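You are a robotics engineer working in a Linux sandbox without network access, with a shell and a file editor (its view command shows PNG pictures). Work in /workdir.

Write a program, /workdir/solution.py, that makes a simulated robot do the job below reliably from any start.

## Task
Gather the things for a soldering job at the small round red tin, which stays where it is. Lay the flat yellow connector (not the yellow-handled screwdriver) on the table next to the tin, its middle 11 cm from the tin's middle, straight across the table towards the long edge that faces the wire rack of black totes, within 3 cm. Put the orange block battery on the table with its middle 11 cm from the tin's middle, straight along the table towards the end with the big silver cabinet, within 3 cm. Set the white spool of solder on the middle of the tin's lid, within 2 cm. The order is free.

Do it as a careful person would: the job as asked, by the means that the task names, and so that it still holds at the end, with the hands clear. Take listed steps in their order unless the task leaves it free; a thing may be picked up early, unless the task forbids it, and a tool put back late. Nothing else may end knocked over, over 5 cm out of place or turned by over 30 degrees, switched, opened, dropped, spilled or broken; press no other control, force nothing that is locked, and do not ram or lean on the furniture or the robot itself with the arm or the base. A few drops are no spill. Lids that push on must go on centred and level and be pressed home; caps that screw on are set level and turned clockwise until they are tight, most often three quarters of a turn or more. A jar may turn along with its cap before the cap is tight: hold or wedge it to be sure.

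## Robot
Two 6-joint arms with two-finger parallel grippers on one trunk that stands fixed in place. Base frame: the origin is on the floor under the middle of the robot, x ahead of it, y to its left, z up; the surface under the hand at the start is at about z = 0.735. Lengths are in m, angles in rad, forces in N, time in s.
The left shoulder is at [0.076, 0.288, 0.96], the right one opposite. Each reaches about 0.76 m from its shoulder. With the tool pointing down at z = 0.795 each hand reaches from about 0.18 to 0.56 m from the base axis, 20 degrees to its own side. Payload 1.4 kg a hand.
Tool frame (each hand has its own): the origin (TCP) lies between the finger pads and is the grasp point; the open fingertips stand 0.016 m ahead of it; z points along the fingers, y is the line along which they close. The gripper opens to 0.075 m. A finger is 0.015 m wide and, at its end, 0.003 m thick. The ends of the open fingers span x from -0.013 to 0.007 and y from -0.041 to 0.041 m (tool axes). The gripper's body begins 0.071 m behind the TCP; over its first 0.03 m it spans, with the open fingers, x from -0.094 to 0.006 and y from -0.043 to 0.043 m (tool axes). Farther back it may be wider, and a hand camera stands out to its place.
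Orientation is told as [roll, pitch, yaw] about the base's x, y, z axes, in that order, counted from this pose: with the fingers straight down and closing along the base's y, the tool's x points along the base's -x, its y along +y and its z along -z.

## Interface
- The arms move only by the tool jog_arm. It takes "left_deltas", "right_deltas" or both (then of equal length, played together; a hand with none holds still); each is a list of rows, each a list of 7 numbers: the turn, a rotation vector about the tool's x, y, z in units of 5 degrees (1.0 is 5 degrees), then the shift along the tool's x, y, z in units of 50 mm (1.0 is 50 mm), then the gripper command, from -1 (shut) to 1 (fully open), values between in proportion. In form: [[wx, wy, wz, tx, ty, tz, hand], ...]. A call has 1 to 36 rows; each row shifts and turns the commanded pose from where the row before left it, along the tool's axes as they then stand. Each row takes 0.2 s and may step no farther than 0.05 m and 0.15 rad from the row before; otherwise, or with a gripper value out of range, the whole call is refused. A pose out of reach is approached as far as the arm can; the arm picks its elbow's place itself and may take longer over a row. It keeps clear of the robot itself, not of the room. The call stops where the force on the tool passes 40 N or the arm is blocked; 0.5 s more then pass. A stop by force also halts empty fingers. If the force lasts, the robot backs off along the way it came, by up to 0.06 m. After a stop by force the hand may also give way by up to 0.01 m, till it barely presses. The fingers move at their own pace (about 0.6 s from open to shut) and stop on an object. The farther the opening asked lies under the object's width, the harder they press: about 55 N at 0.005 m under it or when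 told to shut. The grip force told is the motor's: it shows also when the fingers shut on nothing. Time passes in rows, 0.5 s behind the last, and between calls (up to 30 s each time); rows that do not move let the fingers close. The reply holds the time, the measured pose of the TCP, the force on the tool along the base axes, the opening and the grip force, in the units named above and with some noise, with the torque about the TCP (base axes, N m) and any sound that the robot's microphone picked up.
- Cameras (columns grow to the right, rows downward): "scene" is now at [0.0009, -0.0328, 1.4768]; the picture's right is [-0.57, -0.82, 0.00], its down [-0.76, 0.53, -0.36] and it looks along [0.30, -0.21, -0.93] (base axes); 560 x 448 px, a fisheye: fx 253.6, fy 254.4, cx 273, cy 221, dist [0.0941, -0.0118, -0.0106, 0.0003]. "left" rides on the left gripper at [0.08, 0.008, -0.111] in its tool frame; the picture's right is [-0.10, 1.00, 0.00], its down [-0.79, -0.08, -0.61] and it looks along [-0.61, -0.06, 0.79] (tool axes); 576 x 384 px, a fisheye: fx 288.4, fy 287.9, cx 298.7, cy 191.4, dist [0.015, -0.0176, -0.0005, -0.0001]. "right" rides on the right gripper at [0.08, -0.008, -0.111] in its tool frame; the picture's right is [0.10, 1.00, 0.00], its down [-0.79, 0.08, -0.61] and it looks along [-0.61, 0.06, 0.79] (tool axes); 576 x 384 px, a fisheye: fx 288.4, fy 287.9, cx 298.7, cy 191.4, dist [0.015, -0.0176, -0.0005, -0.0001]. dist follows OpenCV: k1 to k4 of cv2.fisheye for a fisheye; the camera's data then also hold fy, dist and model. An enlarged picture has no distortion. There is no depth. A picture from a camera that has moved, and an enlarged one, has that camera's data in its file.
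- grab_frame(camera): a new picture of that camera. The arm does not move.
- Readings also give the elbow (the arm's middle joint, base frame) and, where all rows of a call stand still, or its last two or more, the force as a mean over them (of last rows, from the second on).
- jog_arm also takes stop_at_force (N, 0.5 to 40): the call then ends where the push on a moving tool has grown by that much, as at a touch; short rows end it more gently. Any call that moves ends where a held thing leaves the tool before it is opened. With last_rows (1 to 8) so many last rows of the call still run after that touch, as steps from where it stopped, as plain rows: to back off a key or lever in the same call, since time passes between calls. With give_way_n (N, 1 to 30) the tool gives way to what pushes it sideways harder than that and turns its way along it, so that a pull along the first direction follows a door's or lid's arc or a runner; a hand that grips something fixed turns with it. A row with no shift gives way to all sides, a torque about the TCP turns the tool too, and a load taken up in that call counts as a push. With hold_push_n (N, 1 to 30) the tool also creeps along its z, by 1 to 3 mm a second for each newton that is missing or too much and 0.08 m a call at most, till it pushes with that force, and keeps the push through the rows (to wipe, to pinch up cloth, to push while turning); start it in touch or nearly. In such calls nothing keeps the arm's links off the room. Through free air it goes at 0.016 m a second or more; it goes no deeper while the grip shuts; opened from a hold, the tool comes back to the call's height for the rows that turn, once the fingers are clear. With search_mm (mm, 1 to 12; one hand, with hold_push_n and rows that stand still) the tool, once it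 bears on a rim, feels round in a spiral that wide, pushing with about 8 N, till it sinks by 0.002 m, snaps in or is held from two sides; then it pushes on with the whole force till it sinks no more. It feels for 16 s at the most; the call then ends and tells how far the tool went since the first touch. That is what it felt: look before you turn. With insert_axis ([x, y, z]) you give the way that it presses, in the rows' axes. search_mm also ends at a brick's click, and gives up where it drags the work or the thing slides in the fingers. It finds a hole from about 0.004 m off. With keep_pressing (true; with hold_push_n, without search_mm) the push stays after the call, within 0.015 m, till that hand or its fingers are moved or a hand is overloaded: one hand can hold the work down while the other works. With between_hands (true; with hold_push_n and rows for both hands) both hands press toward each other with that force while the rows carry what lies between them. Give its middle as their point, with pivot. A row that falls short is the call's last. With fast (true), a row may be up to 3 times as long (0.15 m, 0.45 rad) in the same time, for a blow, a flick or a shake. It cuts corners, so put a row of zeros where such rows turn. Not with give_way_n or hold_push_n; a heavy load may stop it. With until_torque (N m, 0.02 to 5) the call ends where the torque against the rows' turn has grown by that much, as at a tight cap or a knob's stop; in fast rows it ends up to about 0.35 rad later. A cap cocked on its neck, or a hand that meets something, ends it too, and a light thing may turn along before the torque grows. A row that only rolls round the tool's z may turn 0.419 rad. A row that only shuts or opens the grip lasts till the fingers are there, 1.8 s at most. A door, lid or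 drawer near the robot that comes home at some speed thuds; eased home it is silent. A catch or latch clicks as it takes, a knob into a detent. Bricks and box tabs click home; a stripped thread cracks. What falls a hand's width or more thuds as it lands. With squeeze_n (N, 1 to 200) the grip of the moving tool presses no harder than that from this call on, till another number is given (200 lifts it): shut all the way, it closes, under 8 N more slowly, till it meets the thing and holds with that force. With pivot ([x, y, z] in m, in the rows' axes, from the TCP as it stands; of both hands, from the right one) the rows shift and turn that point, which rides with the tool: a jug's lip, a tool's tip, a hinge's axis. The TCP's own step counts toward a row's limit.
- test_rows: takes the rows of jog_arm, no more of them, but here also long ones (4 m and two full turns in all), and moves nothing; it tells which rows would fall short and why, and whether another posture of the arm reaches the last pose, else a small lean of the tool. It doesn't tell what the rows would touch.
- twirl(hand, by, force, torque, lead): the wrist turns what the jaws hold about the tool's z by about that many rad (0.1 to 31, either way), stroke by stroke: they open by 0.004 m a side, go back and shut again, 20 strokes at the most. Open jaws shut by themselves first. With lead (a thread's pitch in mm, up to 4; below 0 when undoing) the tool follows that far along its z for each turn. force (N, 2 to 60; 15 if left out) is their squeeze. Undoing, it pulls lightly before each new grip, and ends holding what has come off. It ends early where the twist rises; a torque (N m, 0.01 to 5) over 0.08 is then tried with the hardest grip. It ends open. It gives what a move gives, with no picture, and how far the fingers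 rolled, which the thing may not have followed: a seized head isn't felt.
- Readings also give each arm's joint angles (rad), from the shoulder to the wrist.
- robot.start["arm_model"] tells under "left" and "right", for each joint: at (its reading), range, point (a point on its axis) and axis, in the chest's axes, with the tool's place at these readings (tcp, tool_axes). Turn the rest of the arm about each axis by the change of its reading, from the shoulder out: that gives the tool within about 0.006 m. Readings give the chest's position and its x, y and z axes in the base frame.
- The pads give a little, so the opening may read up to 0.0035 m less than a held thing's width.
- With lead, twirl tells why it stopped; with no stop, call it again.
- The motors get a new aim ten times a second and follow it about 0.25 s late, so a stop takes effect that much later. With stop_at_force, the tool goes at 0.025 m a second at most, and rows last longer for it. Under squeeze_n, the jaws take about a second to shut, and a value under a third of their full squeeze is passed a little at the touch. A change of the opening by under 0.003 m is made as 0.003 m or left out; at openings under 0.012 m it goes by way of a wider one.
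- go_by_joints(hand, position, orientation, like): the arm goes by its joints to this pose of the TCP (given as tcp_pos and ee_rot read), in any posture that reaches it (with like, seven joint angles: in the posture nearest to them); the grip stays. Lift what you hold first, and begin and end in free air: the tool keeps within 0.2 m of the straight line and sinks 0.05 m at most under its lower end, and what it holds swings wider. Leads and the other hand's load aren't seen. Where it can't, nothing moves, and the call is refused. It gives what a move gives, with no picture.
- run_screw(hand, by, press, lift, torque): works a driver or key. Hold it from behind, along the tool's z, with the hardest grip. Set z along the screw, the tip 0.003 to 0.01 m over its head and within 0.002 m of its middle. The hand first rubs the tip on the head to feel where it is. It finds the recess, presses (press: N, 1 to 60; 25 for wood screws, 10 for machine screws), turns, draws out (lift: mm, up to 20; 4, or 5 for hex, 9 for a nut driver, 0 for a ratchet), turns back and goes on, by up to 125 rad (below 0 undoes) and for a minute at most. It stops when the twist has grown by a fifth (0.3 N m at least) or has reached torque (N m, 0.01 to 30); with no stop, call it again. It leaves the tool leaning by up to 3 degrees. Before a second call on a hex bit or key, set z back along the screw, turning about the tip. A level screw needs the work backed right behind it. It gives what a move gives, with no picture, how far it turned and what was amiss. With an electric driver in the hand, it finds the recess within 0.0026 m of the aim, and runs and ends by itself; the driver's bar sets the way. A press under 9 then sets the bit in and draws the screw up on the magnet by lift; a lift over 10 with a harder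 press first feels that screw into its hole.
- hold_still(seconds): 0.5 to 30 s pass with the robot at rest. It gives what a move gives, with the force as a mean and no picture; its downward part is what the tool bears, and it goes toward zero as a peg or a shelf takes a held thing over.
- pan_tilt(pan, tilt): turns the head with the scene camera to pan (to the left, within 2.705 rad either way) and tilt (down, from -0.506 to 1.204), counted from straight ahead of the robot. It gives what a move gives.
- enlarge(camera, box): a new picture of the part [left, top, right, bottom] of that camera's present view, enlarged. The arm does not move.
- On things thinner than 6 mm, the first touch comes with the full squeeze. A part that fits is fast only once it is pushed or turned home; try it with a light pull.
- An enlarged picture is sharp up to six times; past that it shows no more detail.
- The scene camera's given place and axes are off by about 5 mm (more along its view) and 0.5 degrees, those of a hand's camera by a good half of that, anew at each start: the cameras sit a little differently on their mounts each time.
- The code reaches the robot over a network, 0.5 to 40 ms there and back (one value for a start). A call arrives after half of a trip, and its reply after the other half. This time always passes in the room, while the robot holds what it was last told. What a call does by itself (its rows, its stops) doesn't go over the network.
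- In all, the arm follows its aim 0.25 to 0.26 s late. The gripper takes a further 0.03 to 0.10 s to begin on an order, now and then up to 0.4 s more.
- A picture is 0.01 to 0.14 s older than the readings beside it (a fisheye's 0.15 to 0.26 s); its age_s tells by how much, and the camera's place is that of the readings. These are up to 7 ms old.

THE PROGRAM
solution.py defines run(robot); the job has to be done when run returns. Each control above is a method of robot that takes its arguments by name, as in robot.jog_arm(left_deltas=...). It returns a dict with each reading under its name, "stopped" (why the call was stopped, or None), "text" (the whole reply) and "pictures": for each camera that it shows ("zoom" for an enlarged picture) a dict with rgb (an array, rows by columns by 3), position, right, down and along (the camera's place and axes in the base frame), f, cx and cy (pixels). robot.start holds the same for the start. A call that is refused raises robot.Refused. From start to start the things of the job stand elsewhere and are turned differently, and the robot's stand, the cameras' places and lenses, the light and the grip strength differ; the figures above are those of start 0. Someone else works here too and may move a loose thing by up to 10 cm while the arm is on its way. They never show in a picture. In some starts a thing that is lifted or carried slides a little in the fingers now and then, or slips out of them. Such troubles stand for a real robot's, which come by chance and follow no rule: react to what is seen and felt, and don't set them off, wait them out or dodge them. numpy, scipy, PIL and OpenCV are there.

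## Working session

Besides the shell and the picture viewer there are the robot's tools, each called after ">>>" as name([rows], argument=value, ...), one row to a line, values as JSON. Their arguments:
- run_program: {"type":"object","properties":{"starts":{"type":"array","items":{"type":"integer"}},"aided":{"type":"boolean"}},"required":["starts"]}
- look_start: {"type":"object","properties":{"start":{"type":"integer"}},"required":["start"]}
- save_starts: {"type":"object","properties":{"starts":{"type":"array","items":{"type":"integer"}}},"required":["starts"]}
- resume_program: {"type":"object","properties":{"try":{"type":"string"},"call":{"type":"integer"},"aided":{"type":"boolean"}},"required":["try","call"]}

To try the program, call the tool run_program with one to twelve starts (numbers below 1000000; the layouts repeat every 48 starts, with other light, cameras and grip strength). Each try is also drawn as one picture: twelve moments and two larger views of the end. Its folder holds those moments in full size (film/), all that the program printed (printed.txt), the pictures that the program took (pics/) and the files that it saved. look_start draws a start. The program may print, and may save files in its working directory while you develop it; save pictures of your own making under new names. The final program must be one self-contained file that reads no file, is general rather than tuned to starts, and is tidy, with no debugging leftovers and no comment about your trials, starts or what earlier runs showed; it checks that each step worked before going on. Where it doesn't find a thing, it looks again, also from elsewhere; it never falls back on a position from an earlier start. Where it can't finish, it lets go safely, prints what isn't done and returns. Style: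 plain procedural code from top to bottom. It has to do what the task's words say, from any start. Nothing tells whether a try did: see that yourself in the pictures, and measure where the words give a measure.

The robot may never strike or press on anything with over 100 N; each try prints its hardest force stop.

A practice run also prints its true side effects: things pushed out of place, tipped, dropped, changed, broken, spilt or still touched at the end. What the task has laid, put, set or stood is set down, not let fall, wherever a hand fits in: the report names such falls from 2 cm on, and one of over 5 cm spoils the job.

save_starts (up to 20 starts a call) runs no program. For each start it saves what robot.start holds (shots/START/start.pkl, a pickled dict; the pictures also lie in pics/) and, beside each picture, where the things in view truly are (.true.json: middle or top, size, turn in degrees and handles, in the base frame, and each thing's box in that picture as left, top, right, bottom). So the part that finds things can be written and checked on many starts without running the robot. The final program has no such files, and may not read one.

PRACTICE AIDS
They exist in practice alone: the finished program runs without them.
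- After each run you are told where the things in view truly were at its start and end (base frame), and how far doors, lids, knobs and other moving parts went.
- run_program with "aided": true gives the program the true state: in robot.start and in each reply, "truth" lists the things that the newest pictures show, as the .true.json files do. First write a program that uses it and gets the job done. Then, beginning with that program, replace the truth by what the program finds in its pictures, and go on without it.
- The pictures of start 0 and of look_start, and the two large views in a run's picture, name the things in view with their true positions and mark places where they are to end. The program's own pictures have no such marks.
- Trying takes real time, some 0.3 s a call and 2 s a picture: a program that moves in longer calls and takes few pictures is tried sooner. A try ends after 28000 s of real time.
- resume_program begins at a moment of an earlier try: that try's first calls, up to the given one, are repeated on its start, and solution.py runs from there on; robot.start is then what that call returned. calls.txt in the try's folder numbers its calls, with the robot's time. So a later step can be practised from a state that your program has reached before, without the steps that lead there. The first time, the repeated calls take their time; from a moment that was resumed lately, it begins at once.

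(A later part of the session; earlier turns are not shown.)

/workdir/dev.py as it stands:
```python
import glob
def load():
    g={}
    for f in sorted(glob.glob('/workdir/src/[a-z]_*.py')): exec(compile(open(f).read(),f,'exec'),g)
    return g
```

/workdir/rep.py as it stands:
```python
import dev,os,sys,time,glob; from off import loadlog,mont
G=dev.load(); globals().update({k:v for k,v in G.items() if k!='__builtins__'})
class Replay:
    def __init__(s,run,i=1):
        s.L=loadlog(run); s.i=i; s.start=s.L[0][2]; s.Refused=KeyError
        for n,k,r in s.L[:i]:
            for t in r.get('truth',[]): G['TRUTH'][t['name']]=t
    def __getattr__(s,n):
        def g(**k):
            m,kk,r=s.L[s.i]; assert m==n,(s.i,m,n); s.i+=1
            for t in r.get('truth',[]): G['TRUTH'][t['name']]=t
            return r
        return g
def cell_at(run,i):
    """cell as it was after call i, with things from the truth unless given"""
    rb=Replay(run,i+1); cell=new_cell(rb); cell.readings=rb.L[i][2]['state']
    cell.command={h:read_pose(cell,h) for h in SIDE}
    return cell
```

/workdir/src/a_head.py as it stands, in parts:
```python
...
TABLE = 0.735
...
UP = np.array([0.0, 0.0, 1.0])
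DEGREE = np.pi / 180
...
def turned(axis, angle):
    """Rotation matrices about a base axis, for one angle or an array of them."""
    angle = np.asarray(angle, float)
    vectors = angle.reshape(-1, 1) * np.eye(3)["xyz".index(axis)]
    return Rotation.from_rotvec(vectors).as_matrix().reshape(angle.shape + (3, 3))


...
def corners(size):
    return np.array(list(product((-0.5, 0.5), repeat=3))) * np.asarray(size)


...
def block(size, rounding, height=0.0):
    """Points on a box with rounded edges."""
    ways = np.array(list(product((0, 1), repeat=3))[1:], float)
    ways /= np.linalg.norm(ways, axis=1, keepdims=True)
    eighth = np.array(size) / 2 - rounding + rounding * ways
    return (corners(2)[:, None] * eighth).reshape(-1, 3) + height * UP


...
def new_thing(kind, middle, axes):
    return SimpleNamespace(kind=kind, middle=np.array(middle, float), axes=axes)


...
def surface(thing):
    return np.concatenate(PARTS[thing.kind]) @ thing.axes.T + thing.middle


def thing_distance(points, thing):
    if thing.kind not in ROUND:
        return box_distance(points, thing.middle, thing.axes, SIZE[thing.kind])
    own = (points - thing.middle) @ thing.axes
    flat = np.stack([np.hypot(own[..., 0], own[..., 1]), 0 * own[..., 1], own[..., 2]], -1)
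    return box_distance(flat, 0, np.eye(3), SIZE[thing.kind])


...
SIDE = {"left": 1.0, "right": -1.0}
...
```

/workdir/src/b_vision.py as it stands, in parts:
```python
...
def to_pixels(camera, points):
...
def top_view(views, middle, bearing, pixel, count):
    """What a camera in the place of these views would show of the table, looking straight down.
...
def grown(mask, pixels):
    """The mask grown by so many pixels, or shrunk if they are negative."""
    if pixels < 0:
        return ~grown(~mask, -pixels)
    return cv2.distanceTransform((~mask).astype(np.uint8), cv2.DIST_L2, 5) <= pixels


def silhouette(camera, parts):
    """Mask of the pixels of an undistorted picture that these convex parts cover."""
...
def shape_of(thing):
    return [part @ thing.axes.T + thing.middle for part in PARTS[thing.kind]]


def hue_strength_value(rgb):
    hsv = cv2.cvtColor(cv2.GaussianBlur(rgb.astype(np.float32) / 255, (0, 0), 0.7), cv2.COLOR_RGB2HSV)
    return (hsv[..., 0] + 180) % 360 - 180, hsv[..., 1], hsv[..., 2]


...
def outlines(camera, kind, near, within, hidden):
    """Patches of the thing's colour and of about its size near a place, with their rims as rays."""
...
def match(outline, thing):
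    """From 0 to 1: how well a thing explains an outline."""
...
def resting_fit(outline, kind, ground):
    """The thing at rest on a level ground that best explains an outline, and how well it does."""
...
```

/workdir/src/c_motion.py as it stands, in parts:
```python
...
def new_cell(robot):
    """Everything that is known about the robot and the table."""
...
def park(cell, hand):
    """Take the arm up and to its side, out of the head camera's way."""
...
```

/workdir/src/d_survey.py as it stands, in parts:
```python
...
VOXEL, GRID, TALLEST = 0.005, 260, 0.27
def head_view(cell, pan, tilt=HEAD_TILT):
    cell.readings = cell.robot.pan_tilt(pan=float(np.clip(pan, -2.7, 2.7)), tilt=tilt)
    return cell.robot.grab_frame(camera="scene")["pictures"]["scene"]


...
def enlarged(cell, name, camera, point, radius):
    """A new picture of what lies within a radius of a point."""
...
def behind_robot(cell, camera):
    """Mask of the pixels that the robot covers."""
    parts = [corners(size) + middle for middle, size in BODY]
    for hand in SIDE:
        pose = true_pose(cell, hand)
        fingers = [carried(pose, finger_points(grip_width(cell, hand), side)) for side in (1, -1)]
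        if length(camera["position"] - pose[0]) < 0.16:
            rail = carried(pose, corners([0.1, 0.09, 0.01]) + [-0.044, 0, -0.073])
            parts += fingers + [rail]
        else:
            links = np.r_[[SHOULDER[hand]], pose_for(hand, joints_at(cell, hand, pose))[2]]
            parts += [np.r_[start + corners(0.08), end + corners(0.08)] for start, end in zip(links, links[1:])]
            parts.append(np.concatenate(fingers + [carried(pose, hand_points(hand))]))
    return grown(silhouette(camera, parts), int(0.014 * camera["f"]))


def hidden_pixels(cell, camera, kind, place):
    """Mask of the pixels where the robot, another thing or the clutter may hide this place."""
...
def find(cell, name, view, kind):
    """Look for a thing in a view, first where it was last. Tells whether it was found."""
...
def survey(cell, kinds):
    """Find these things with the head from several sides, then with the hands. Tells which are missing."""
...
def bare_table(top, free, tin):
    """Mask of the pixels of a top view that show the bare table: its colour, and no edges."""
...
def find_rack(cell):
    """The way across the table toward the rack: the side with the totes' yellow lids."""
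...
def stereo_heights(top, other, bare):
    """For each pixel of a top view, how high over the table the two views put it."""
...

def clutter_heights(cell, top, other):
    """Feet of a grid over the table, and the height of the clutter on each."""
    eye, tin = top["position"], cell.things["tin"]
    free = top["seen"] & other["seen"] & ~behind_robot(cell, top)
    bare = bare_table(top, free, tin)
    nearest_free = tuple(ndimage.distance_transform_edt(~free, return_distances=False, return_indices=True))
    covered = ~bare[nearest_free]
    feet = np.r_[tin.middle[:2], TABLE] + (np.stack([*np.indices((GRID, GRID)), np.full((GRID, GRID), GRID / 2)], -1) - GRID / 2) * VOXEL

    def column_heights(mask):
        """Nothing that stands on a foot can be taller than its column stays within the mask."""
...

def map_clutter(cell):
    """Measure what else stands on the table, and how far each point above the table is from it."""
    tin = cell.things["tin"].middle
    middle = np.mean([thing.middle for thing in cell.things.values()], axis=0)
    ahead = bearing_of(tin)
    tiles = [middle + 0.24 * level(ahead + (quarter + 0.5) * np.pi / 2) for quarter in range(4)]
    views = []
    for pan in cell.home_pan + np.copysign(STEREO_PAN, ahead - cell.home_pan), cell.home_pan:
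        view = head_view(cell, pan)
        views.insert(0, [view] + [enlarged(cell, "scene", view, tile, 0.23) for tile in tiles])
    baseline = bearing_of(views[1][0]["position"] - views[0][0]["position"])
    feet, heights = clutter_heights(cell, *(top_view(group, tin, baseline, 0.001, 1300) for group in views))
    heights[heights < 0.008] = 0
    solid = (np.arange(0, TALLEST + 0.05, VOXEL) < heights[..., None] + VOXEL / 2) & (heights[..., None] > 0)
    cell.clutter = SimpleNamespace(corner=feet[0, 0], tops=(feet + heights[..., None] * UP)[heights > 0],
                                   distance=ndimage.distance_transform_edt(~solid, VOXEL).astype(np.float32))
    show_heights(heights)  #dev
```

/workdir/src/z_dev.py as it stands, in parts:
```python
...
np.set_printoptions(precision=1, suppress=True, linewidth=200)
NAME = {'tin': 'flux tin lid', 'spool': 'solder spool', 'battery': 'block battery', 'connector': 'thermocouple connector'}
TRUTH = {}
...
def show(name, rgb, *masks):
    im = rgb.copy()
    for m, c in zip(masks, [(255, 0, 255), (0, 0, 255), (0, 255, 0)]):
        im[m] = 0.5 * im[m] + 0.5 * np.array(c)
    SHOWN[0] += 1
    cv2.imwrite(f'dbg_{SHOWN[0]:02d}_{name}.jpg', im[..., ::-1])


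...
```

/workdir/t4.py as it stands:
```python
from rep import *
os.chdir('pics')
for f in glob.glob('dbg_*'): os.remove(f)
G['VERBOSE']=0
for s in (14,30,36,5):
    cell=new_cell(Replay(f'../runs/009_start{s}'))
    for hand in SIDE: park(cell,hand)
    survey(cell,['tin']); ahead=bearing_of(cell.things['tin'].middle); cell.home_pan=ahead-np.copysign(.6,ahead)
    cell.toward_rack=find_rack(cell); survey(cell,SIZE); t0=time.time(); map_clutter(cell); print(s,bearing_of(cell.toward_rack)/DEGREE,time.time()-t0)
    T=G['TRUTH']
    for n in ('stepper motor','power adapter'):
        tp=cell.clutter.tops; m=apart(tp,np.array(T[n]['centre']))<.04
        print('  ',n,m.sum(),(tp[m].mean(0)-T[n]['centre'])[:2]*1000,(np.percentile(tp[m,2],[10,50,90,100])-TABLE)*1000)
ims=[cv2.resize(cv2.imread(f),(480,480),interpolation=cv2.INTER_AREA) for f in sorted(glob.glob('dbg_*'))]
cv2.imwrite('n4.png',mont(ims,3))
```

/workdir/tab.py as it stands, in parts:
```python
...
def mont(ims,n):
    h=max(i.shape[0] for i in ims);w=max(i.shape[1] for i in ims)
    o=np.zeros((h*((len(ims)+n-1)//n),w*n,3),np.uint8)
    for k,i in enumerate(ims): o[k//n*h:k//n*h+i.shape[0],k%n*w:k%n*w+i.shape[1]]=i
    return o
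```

View /workdir/pics/n4.png

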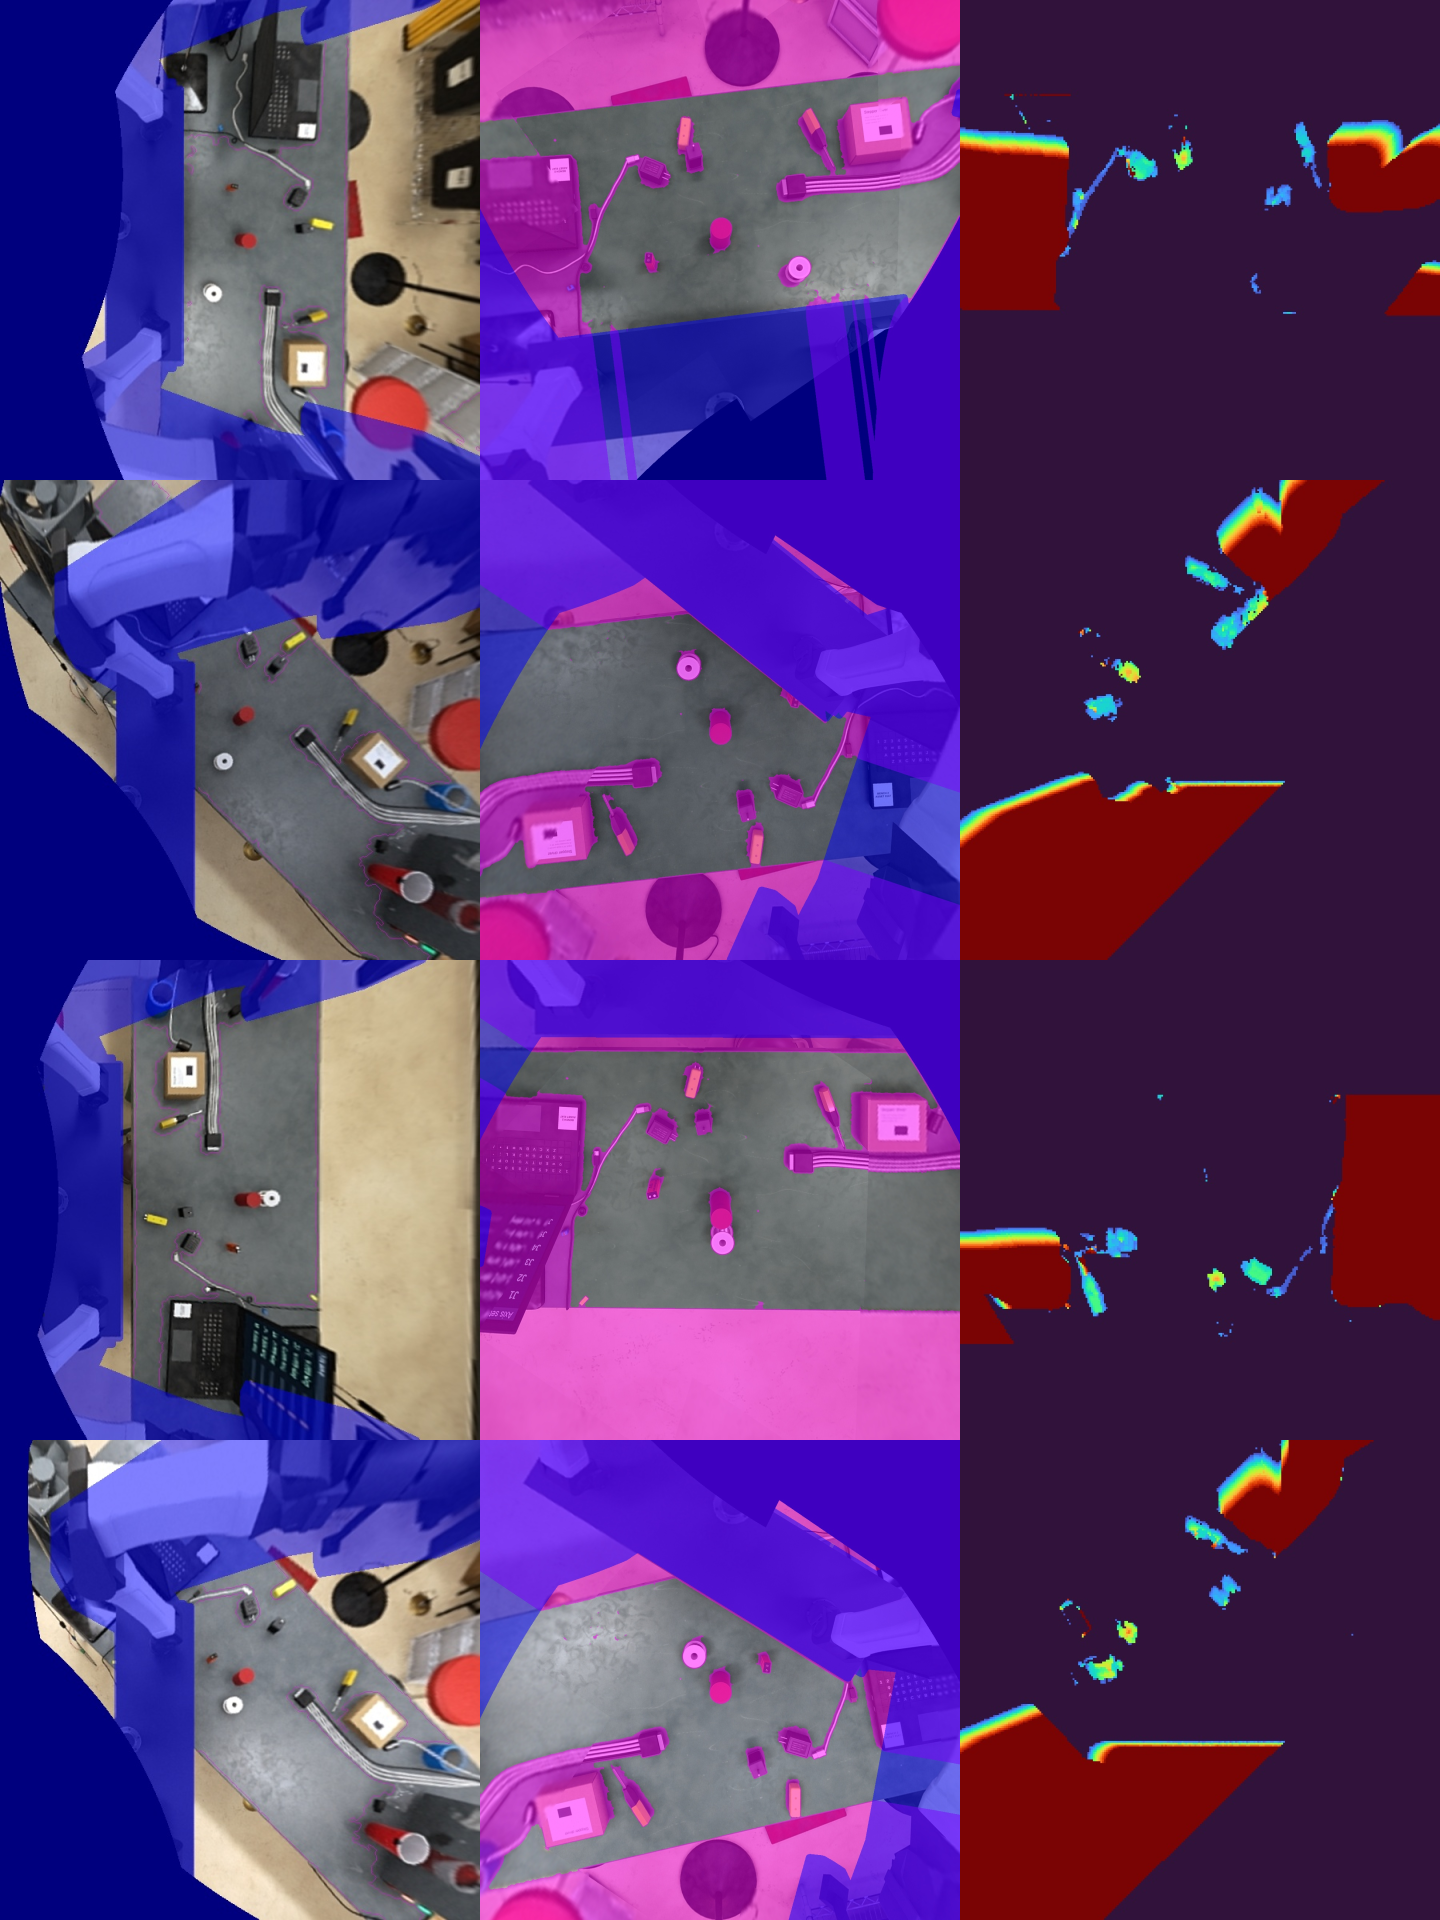

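```bash
cd /workdir && python - <<'E'
s=open('/workdir/src/d_survey.py').read()
a=s.index('def clutter_heights'); b=s.index('def map_clutter')
s=s[:a]+'''def column_heights(top, feet, mask):
    """How tall a column on each foot could be without leaving a mask of the top view."""
    heights, standing = np.zeros(feet.shape[:2]), np.ones(feet.shape[:2], bool)
    for height in np.arange(0.002, TALLEST, 0.003):
        pixels = to_pixels(top, feet + height * UP).round().astype(int).clip(0, len(mask) - 1)
        standing &= mask[pixels[..., 1], pixels[..., 0]]
        heights[standing] = height
    return heights


def clutter_heights(cell, feet, top, other):
    """The clutter's height on each foot of a grid.

    Small things are measured by stereo. Large ones are too plain for that,
    and are taken to be as tall as they could be.
    """
    eye = top["position"]
    free = top["seen"] & other["seen"] & ~behind_robot(cell, top)
    bare = bare_table(top, free, cell.things["tin"])
    own = grown(silhouette(top, [part for thing in cell.things.values() for part in shape_of(thing)]), 7)
    if "connector" in cell.things:
        grey = hue_strength_value(top["rgb"])[1] < 0.25
        own &= ~(grey & grown(silhouette(top, shape_of(cell.things["connector"])), -2))

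    small = grown(~bare, -3) & free & ~own
    rise = stereo_heights(top, other, grown(bare, -8))[small]
    points = eye + (top["spots"][small] - eye) * (1 - rise[:, None] / (eye[2] - TABLE))
    index = tuple(((points - feet[0, 0]) / VOXEL).round().astype(int)[:, :2].clip(0, GRID - 1).T)
    heights, support = np.zeros((2, GRID, GRID))
    np.maximum.at(heights, index, rise)
    np.add.at(support, index, 1)
    heights = np.minimum(heights * (support > 5), column_heights(top, feet, grown(~bare, 1)))
    heights = ndimage.median_filter(ndimage.grey_closing(heights, 3), 3)

    large = grown(grown(~bare & ~own, -45), 45)
    heights = np.maximum(heights, column_heights(top, feet, large) * (column_heights(top, feet, free) > 0))
    across = feet @ cell.toward_rack
    near_edge, far_edge = np.percentile(top["spots"][bare] @ cell.toward_rack, [0.1, 99.9])
    heights[(across < near_edge + 0.02) | (across > far_edge - 0.02) | (heights < 0.008)] = 0
    for thing in cell.things.values():
        heights[thing_distance(feet + (thing.middle[2] - TABLE) * UP, thing) < 0.006] = 0
    show('bare', top["rgb"], small, ~free)  #dev
    return heights


'''+s[b:]
s=s.replace('''    feet, heights = clutter_heights(cell, *(top_view(group, tin, baseline, 0.001, 1300) for group in views))
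    heights[heights < 0.008] = 0
''','''    offsets = (np.stack(np.indices((GRID, GRID)), -1) - GRID / 2) * VOXEL
    feet = np.dstack([tin[:2] + offsets, np.full((GRID, GRID), TABLE)])
    heights = clutter_heights(cell, feet, *(top_view(group, tin, baseline, 0.001, 1300) for group in views))
''')
s=s.replace('''            parts += [np.r_[start + corners(0.08), end + corners(0.08)] for start, end in zip(links, links[1:])]
''','''            ball = block([0.08] * 3, 0.04)
            parts += [np.r_[start + ball, end + ball] for start, end in zip(links, links[1:])]
''')
open('/workdir/src/d_survey.py','w').write(s)
E
cat >> t4.py <<'E'
E
python - <<'E'
s=open('/workdir/t4.py').read()
s=s.replace("ims=[cv2","""    c=np.array(T['stepper motor']['centre'])+(cell.things['tin'].middle-T['flux tin lid']['centre'])*0
    off=(cell.things['tin'].middle-T['flux tin lid']['centre'])*[1,1,0]
    im=np.zeros((480,480,3),np.uint8); px=lambda p:(240-((p-c)[...,1::-1])*1200).round().astype(np.int32)
    for p in cell.clutter.tops:
        u=px(p); col=cv2.applyColorMap(np.uint8([[min(255,(p[2]-TABLE)/.08*255)]]),cv2.COLORMAP_TURBO)[0,0]
        cv2.rectangle(im,tuple(map(int,u-3)),tuple(map(int,u+2)),tuple(map(int,col)),-1)
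    for n in ('stepper motor','power adapter','thermocouple connector'):
        t=T[n]; P=corners(t['size'])@turned('z',t['yaw']*DEGREE).T+t['centre']+off
        cv2.polylines(im,[cv2.convexHull(px(P))],True,(255,255,255),1)
    G['SHOWN'][0]+=1; cv2.imwrite(f"dbg_{G['SHOWN'][0]:02d}_z.png",im)
ims=[cv2""").replace("sorted(glob.glob('dbg_*'))]","sorted(glob.glob('dbg_*')) if 'edge' not in f]")
open('/workdir/t4.py','w').write(s)
E
python t4.py
```

```text
14 -0.7500000000000042 4.2866621017456055
   stepper motor 66 [-7.9 -5.2] [15.5 34.7 42.5 50.2]
   power adapter 143 [-8.   5.4] [19.5 25.5 31.8 34.2]
30 45.0 4.601585388183594
   stepper motor 82 [5.5 7.3] [32.  44.3 53.4 54.8]
   power adapter 119 [5.3 6.7] [ 9.9 21.5 24.5 32. ]Traceback (most recent call last):
  File "/workdir/t4.py", line 9, in <module>
    cell.toward_rack=find_rack(cell); survey(cell,SIZE); t0=time.time(); map_clutter(cell); print(s,bearing_of(cell.toward_rack)/DEGREE,time.time()-t0)
                                                                         ~~~~~~~~~~~^^^^^^
  File "/workdir/src/d_survey.py", line 251, in map_clutter
    view = head_view(cell, pan)
  File "/workdir/src/d_survey.py", line 11, in head_view
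    cell.readings = cell.robot.pan_tilt(pan=float(np.clip(pan, -2.7, 2.7)), tilt=tilt)
                    ~~~~~~~~~~~~~~~~~~~^^^^^^^^^^^^^^^^^^^^^^^^^^^^^^^^^^^^^^^^^^^^^^^
  File "/workdir/rep.py", line 10, in g
    m,kk,r=s.L[s.i]; assert m==n,(s.i,m,n); s.i+=1
                            ^^^^
AssertionError: (29, 'enlarge', 'pan_tilt')
```

View /workdir/pics/n4.png

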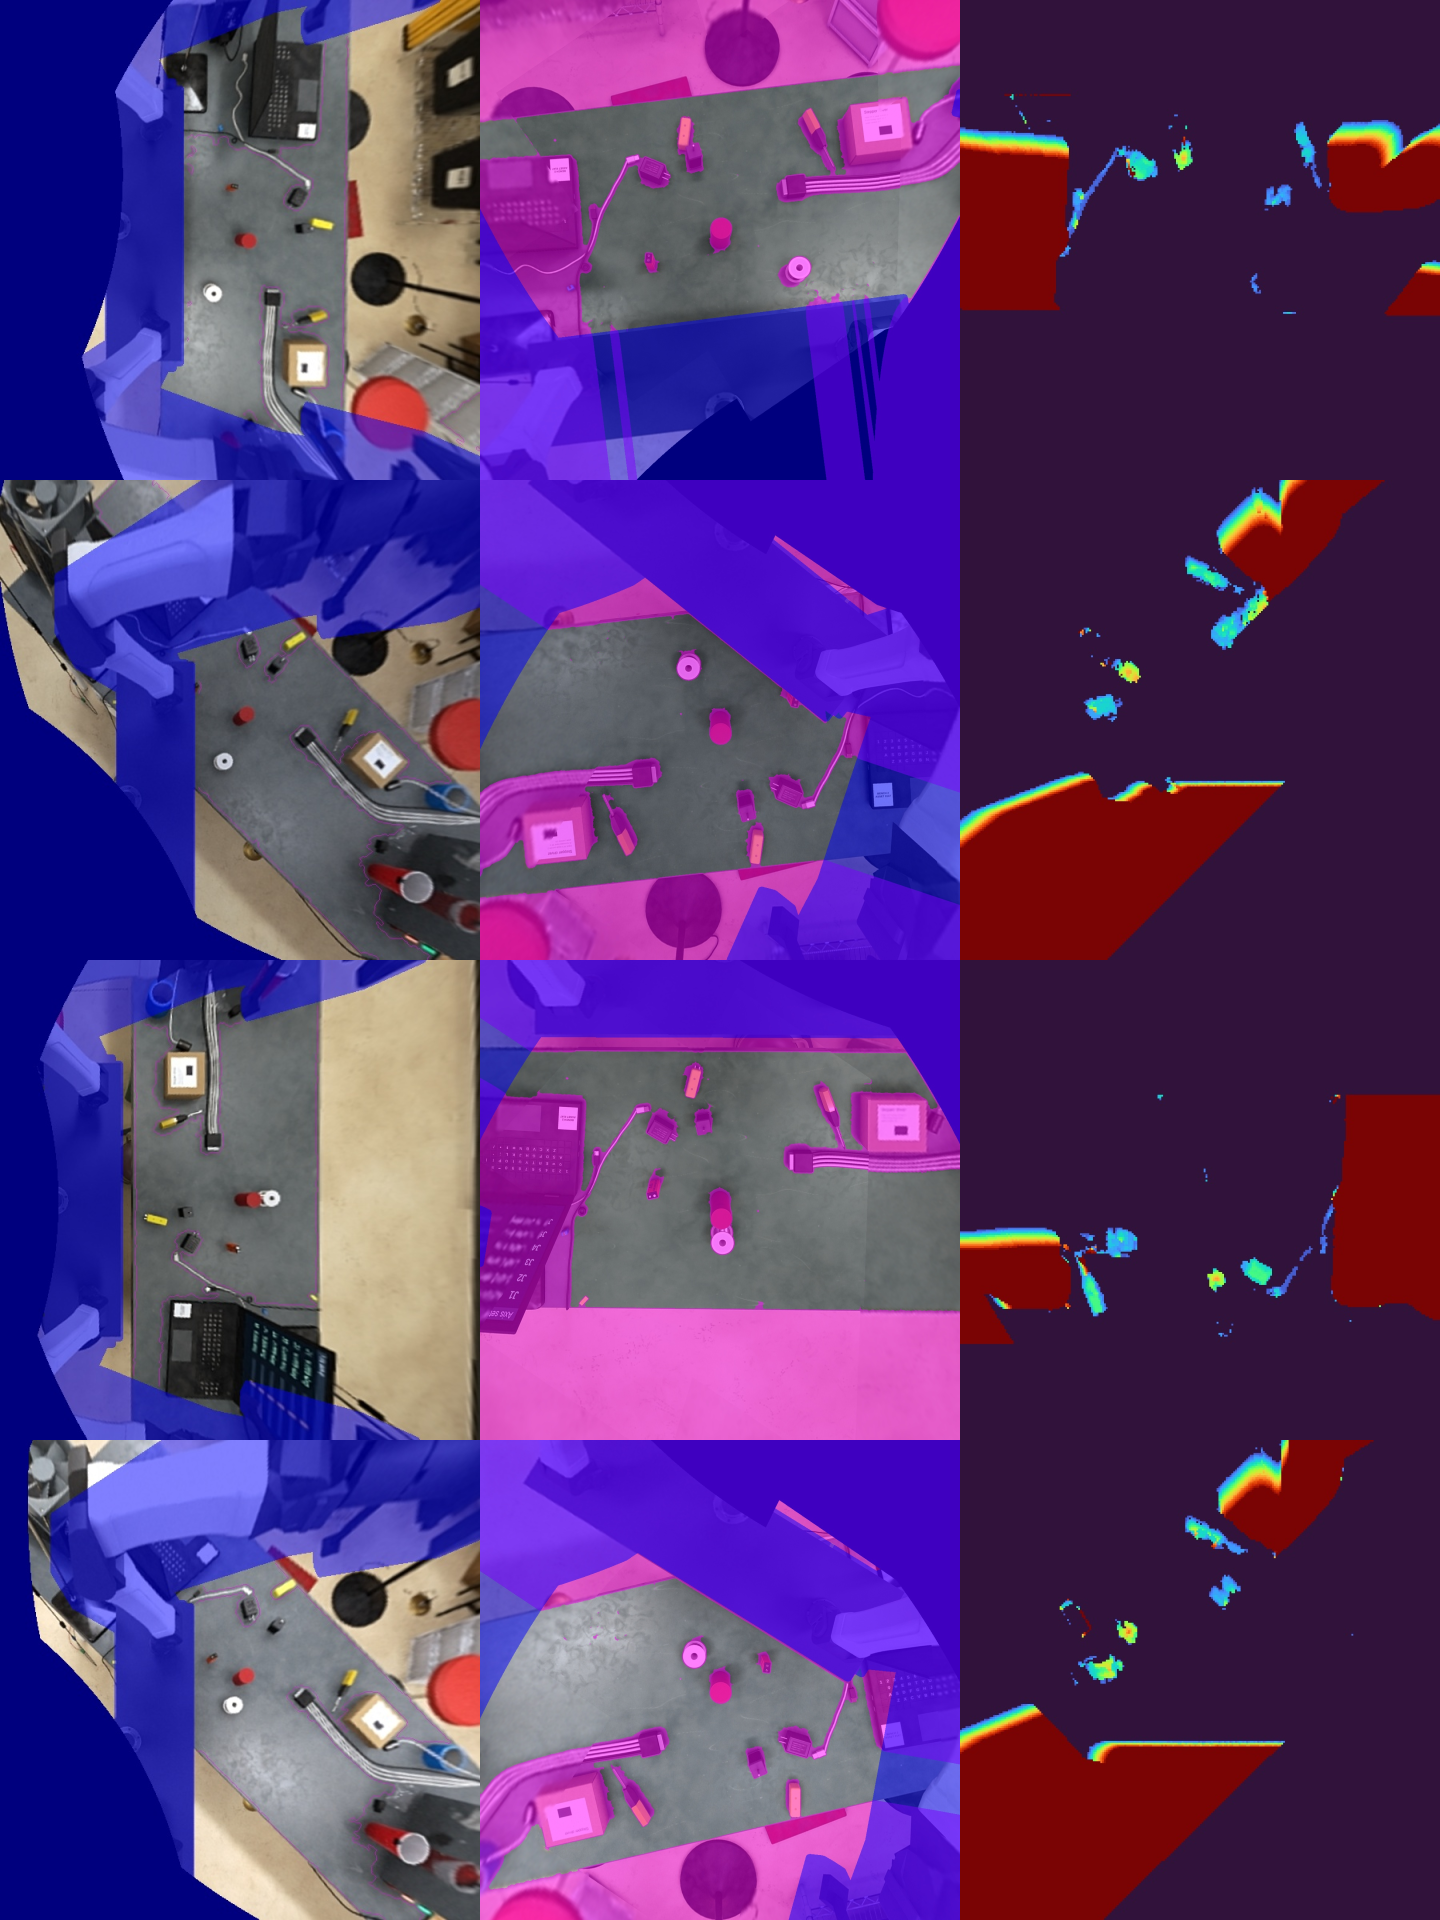

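```bash
cd /workdir && python - <<'E'
s=open('rep.py').read()
s=s.replace("            m,kk,r=s.L[s.i]; assert m==n,(s.i,m,n); s.i+=1\n","""            if n=='enlarge':
                j=s.i; C=[]
                while j<len(s.L) and s.L[j][0] in('enlarge','grab_frame'):
                    if s.L[j][0]==n: C.append(s.L[j])
                    j+=1
                m,kk,r=min(C,key=lambda c:np.abs(np.array(c[1]['box'])-k['box']).sum())
            else:
                while s.L[s.i][0]!=n: s.i+=1
                m,kk,r=s.L[s.i]; s.i+=1
""")
open('rep.py','w').write(s)
E
python t4.py
```

```text
14 -0.7500000000000042 4.19612193107605
   stepper motor 66 [-7.9 -5.2] [15.5 34.7 42.5 50.2]
   power adapter 143 [-8.   5.4] [19.5 25.5 31.8 34.2]
30 45.0 4.339534521102905
   stepper motor 82 [5.5 7.3] [32.  44.3 53.4 54.8]
   power adapter 119 [5.3 6.7] [ 9.9 21.5 24.5 32. ]
36 -180.0 4.619819164276123
   stepper motor 54 [-9.   4.8] [33.3 39.5 50.2 53.4]
   power adapter 121 [-8.7  2.2] [23.5 27.9 31.8 32.3]
5 44.5 4.636650085449219
   stepper motor 63 [5.3 7.4] [32.8 41.4 49.4 55.3]
   power adapter 120 [-0.3  6.7] [17.4 32.8 40.5 40.9]
```

View /workdir/pics/n4.png

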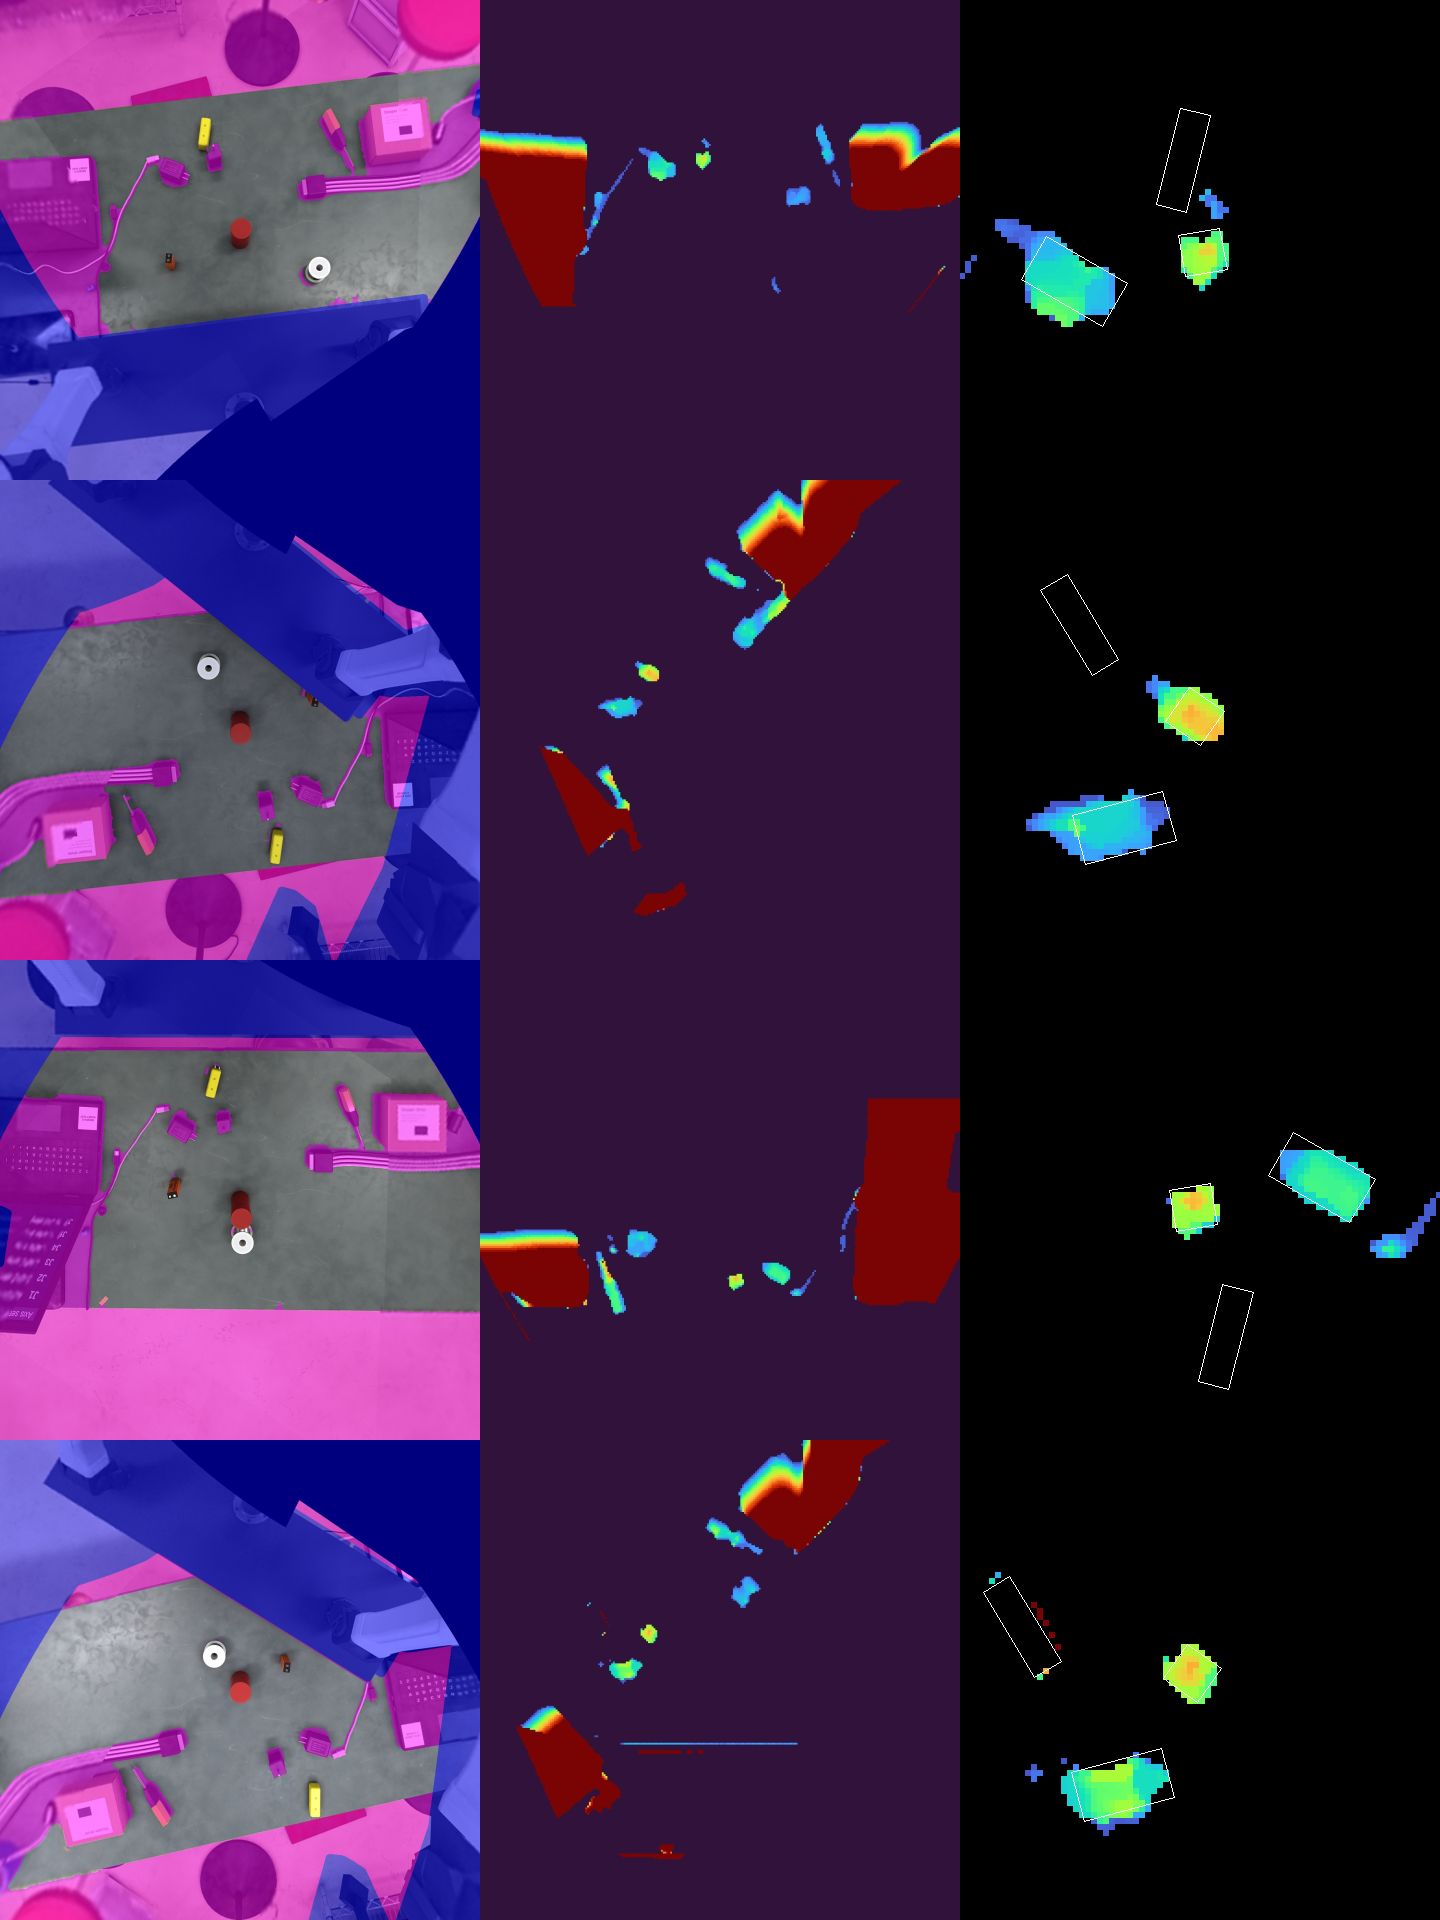

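```bash
cd /workdir && python - <<'E'
s=open('/workdir/src/d_survey.py').read()
s=s.replace('''    small = grown(~bare, -3) & free & ~own
''','''    edges = np.percentile(top["spots"][bare] @ cell.toward_rack, [0.1, 99.9])

    def on_table(points):
        return np.abs(points @ cell.toward_rack - edges.mean()) < np.ptp(edges) / 2 - 0.015

    small = grown(~bare, -3) & free & ~own & on_table(top["spots"])
''')
a=s.index("    heights = np.maximum(heights, column_heights(top, feet, large)"); b=s.index("    for thing in cell.things.values():\n        heights[thing_d")
s=s[:a]+'''    in_sight = (column_heights(top, feet, free) > 0) & on_table(feet)
    heights = np.maximum(heights, ndimage.grey_opening(column_heights(top, feet, large) * in_sight, 5))
    heights[heights < 0.008] = 0
'''+s[b:]
open('/workdir/src/d_survey.py','w').write(s)
E
cat > t5.py <<'E'
from rep import *
def draw(ol,th):
    im=ol.camera['rgb'].copy(); im[ol.hidden]=im[ol.hidden]*.6+np.array([0,0,100]); im[ol.patch]=im[ol.patch]*.7+np.array([0,70,0])
    u=to_pixels(ol.camera,th.middle); P=to_pixels(ol.camera,surface(th)); w=int(np.abs(P-u).max()*1.5); o=np.clip(u-w,0,np.array(im.shape[1::-1])-2*w).astype(int).clip(0); k=360/(2*w)
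    im=cv2.resize(im[o[1]:o[1]+2*w,o[0]:o[0]+2*w],None,fx=k,fy=k,interpolation=cv2.INTER_CUBIC)
    f=lambda p:((p-o+.5)*k-.5).round().astype(np.int32)
    for part in shape_of(th): cv2.polylines(im,[cv2.convexHull(f(to_pixels(ol.camera,part)))],True,(255,0,255),1)
    for p in f(to_pixels(ol.camera,ol.camera['position']+ol.rim)): cv2.circle(im,tuple(map(int,p)),1,(255,0,0),-1)
    cv2.putText(im,f'{match(ol,th):.2f}',(5,20),0,.6,(255,255,0),2)
    return im
if __name__=='__main__':
    ims=[]
    for s,i in ((36,None),(14,None)):
        cell=new_cell(Replay(f'runs/009_start{s}'))
        for hand in SIDE: park(cell,hand)
        survey(cell,['tin']); cell.toward_rack=find_rack(cell); view=head_view(cell,0); find(cell,'scene',view,'tin')
        place=np.array(G['TRUTH']['solder spool']['centre']); close=enlarged(cell,'scene',view,place,.1)
        for ol in outlines(close,'spool',place,.08,hidden_pixels(cell,close,'spool',place)):
            ims.append(draw(ol,resting_fit(ol,'spool',TABLE)[1]))
        ims.append(draw(ol,new_thing('spool',place+[-.006,.006,0],np.eye(3))))
    cv2.imwrite('pics/n5.png',mont(ims,4)[...,::-1])
E
python t5.py
```

```text
(no output)
```

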